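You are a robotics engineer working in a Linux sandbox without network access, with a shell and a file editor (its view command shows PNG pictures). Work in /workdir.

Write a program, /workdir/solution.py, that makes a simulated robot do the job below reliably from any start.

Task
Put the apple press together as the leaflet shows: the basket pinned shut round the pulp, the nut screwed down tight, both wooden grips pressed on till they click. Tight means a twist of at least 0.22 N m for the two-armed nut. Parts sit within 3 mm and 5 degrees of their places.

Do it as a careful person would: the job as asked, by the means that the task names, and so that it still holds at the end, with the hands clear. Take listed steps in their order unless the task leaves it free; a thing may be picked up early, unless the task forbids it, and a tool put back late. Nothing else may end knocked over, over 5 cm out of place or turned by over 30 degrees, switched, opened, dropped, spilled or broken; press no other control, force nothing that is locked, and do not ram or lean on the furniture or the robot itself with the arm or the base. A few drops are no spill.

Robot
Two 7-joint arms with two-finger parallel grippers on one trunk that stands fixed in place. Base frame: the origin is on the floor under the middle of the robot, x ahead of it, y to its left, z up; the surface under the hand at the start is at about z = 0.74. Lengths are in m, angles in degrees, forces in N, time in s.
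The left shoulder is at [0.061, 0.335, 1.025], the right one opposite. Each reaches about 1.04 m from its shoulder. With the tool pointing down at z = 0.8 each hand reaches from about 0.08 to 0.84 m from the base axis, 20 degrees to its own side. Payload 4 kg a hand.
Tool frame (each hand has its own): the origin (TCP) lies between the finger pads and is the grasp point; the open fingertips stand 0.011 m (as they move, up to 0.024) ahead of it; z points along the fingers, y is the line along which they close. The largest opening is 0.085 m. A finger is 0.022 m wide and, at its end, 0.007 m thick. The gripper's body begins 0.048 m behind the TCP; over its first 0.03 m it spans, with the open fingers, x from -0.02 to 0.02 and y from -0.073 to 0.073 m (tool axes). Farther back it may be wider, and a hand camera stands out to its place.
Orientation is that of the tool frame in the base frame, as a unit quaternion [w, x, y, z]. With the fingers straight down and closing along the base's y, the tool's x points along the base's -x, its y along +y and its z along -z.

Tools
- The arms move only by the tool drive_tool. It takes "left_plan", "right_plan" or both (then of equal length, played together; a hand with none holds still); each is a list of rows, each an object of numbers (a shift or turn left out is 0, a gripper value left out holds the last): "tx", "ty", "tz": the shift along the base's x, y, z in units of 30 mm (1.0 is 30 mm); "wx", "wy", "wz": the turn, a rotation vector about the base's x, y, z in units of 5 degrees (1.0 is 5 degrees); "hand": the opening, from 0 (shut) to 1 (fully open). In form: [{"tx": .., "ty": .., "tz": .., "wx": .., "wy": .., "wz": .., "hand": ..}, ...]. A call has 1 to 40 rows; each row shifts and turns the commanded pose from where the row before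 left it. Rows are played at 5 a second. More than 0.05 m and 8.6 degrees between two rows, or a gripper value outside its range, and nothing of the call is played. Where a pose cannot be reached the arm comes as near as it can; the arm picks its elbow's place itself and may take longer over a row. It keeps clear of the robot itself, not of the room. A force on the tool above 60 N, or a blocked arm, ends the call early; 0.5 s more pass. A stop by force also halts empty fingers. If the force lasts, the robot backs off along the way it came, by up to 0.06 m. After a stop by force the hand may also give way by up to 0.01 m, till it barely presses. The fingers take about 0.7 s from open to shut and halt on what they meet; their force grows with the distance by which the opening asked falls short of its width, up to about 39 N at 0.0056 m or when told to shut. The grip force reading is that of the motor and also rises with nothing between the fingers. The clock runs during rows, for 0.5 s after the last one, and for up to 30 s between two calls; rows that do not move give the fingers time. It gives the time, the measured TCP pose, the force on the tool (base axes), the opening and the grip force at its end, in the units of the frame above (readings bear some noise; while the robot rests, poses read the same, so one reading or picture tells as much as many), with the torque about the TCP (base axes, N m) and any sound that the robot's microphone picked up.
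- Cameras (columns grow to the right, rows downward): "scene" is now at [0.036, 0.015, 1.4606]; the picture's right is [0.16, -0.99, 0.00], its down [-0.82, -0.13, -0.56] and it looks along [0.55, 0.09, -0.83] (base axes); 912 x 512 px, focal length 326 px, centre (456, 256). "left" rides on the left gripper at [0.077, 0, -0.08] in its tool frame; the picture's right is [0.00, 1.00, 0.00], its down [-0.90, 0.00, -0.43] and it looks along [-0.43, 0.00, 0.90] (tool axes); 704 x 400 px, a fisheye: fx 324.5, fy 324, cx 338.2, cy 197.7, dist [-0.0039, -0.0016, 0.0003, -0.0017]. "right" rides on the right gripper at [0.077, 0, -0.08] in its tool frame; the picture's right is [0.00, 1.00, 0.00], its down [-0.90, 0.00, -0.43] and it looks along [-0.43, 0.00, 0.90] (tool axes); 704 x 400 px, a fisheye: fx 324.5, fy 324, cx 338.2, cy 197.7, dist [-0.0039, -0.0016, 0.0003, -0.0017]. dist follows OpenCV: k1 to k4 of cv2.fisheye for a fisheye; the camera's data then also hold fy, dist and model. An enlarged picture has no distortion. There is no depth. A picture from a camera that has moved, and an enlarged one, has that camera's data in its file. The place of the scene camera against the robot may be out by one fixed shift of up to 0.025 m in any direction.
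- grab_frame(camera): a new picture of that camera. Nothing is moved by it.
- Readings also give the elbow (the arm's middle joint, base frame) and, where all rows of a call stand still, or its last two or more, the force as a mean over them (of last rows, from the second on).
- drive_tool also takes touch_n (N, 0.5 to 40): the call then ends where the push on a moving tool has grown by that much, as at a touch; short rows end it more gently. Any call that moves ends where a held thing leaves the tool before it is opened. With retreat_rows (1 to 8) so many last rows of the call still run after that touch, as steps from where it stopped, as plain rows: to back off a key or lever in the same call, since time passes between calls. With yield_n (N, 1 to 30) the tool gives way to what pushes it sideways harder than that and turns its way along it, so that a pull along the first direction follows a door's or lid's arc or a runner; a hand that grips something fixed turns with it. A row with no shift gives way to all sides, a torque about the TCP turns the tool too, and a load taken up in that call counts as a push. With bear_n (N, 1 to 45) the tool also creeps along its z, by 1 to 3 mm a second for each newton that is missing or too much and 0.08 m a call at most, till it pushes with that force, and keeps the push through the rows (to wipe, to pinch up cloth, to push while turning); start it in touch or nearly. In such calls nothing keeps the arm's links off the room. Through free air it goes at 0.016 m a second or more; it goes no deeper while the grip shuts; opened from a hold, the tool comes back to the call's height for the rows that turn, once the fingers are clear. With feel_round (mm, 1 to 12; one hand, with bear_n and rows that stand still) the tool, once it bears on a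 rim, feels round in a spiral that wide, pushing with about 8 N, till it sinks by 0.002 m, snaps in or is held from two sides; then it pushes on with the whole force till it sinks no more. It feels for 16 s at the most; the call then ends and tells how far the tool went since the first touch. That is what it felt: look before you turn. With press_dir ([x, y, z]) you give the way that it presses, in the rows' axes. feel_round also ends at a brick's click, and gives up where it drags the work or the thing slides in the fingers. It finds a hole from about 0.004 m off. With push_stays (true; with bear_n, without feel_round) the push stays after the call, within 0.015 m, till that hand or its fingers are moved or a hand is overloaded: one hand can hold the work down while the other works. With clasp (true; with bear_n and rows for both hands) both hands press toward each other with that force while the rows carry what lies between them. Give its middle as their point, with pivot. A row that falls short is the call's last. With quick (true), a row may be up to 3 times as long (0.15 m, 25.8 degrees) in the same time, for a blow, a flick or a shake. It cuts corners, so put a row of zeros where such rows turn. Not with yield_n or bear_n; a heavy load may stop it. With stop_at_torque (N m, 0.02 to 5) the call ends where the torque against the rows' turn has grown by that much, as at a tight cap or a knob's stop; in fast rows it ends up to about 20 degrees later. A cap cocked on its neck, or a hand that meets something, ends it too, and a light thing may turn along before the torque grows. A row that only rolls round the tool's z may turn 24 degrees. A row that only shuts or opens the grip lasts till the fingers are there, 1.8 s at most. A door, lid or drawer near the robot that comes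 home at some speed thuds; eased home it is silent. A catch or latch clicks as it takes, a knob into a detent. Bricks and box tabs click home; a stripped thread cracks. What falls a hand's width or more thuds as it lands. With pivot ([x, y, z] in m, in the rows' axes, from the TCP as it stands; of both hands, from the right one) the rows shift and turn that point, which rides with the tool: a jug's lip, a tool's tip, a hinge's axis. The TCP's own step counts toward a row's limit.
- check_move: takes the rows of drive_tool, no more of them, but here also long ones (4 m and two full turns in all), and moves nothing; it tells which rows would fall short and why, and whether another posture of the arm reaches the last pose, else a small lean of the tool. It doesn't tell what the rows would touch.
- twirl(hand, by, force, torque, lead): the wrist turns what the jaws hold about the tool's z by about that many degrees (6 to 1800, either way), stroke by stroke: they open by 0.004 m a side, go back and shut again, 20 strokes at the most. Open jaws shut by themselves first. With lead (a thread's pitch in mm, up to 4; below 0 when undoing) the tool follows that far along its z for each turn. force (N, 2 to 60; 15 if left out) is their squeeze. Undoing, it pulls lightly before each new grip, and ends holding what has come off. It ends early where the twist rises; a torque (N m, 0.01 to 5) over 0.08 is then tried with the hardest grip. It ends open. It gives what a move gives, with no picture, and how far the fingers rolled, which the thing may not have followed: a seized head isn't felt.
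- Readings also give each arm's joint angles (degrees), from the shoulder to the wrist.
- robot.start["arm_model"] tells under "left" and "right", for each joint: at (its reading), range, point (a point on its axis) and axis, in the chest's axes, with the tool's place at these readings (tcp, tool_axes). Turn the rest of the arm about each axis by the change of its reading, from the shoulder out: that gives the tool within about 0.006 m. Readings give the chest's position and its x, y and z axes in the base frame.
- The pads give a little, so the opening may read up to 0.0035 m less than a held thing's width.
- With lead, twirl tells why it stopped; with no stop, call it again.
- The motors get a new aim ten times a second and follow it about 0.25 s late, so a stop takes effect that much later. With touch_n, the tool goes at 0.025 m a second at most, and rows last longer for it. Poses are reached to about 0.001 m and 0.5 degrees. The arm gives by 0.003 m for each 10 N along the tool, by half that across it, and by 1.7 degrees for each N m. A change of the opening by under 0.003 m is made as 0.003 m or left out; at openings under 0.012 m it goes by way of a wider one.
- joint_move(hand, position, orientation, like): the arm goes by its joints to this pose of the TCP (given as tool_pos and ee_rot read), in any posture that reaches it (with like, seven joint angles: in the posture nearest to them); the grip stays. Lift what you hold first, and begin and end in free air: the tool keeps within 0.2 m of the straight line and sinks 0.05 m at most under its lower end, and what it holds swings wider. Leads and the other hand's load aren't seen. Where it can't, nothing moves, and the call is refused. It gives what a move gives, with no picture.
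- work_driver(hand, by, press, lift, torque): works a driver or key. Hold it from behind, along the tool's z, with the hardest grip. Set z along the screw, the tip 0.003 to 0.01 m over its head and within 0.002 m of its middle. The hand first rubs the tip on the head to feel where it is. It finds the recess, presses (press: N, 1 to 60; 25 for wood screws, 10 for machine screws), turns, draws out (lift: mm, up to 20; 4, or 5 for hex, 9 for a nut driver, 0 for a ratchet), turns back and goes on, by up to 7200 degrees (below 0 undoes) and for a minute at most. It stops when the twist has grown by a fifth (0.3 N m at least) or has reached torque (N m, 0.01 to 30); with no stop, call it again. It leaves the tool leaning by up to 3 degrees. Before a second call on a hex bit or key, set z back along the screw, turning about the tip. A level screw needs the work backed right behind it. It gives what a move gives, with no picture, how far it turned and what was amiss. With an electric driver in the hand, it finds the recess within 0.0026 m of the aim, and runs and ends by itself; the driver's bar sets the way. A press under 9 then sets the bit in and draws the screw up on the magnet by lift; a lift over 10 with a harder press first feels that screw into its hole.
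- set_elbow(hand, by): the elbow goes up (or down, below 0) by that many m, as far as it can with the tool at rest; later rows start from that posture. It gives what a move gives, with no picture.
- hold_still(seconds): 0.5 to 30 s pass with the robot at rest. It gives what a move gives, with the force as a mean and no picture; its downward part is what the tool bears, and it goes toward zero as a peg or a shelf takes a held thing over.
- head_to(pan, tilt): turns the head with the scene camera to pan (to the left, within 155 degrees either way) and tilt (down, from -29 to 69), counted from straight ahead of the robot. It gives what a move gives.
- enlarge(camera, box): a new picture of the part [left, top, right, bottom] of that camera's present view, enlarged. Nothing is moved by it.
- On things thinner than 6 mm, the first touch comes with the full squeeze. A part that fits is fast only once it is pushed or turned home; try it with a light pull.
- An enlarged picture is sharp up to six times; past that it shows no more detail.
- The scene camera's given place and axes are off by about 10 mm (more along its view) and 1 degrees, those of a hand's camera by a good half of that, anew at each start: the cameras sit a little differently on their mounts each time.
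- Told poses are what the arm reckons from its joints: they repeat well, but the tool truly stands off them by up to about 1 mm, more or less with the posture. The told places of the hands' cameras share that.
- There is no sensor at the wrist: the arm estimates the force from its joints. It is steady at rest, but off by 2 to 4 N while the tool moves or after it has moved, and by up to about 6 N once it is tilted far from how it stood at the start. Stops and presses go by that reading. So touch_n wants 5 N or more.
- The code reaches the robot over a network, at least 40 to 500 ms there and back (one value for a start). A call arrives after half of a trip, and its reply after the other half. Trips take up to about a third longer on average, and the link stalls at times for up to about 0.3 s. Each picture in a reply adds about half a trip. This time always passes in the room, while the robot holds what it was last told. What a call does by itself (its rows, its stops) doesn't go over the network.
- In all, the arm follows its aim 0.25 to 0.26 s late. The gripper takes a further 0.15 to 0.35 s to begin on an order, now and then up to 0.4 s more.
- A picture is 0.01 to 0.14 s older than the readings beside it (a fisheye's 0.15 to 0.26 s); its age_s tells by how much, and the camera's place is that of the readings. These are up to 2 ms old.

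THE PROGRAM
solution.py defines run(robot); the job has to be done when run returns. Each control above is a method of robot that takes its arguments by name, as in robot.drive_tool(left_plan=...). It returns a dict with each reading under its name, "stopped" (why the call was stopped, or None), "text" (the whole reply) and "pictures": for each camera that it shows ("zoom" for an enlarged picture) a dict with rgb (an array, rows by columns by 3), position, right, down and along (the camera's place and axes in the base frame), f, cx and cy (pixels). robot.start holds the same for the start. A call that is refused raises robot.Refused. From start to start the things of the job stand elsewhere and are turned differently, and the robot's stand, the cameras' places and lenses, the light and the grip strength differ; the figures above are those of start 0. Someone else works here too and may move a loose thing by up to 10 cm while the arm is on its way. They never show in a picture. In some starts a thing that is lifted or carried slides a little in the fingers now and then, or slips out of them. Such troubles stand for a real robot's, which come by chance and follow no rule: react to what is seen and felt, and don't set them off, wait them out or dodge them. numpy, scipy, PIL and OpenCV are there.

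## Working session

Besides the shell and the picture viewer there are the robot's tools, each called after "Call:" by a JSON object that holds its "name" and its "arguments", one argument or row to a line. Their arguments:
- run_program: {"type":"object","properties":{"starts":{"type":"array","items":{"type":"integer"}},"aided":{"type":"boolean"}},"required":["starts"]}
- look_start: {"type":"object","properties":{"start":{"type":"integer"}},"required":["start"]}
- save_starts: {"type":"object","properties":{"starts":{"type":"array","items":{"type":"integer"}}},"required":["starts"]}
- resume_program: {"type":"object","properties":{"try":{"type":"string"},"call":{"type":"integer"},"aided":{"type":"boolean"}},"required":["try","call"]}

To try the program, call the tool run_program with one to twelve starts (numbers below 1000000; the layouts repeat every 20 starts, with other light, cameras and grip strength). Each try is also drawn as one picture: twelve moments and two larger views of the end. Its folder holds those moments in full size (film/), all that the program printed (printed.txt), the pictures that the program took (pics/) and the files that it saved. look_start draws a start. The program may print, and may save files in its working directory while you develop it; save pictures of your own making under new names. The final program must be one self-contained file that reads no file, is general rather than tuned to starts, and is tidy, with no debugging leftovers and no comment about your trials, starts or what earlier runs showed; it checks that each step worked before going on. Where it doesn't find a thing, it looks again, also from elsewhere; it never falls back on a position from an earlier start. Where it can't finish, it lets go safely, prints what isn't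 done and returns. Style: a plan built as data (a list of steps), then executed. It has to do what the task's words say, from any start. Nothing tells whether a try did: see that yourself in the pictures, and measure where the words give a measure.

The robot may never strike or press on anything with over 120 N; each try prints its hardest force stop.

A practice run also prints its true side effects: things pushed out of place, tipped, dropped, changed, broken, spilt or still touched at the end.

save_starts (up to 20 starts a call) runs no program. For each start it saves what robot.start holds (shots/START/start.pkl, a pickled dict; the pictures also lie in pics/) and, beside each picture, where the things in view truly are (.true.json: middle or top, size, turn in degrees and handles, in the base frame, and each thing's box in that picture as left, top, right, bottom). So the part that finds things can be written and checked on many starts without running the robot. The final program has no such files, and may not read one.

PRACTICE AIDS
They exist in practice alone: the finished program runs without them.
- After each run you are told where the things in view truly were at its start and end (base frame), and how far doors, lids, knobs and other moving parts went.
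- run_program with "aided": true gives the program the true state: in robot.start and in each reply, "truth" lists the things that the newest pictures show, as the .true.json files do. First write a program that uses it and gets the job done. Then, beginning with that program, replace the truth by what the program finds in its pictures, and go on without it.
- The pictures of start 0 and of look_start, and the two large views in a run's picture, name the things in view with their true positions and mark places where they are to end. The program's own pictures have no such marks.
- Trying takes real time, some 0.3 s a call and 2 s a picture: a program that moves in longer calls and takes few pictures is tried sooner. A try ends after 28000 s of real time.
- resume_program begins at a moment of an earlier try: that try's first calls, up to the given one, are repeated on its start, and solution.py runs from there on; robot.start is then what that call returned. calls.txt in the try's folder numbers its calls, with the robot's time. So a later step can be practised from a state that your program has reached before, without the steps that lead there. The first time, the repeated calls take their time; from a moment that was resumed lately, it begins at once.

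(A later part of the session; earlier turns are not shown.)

View /tmp/ends20.png

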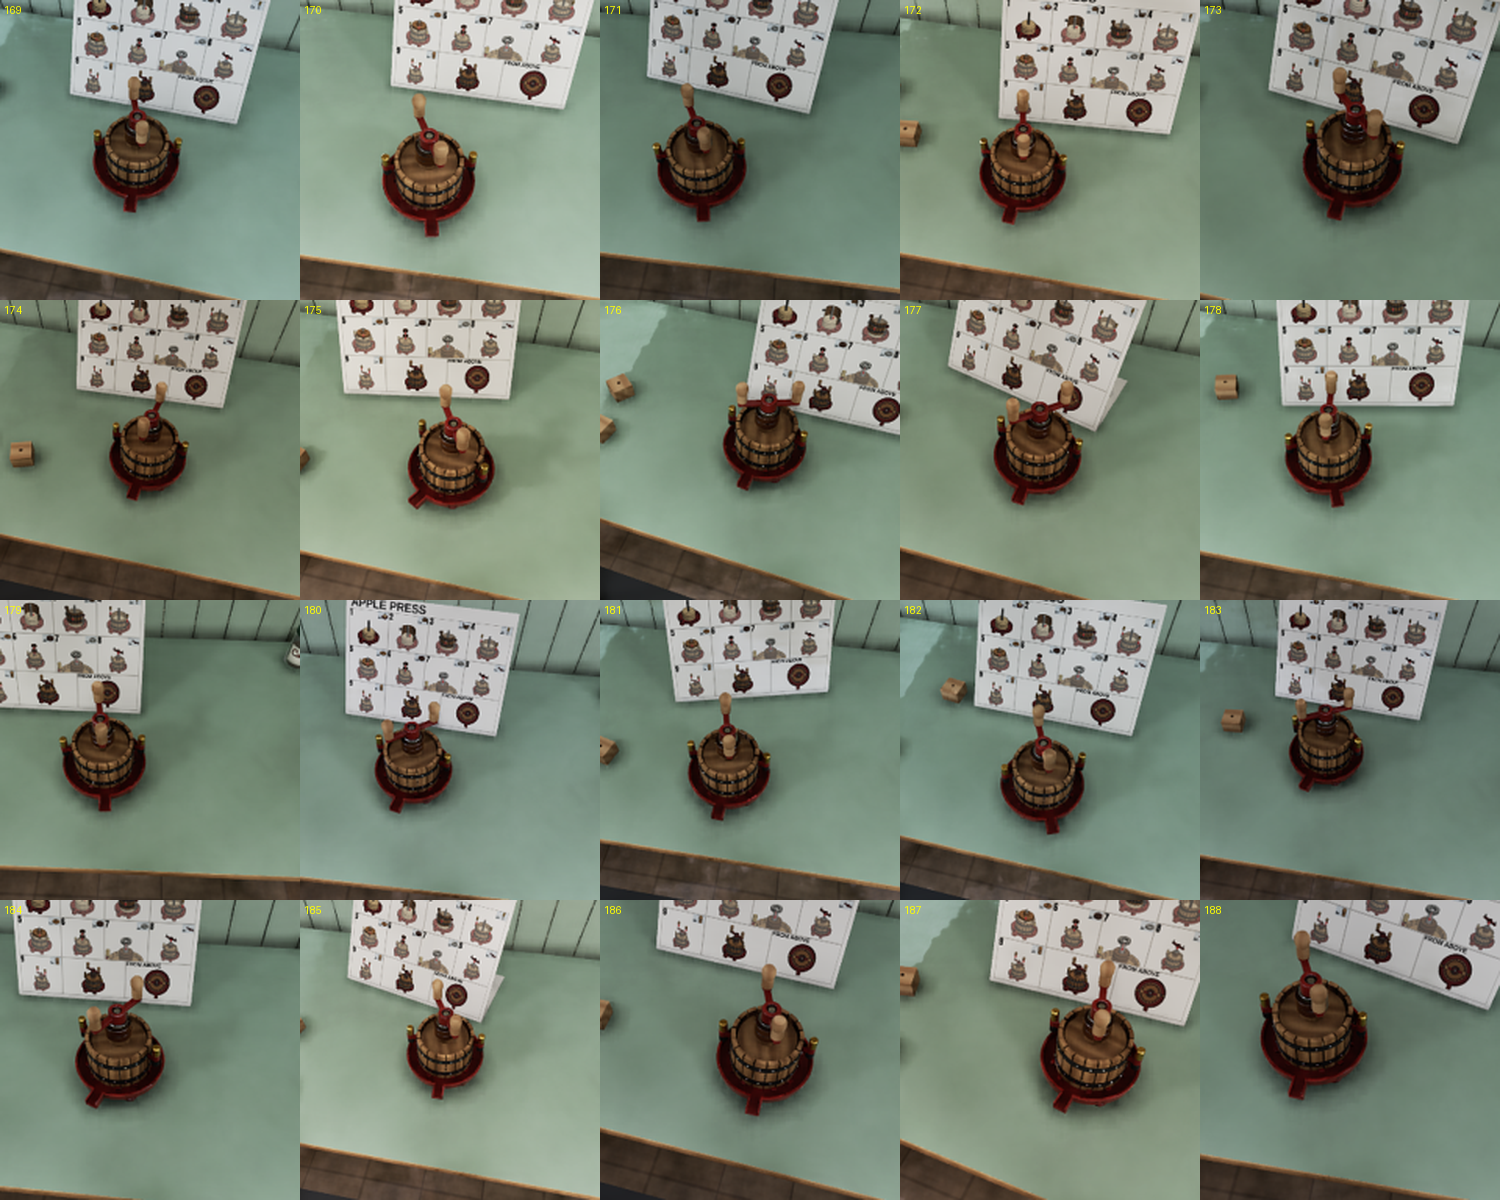

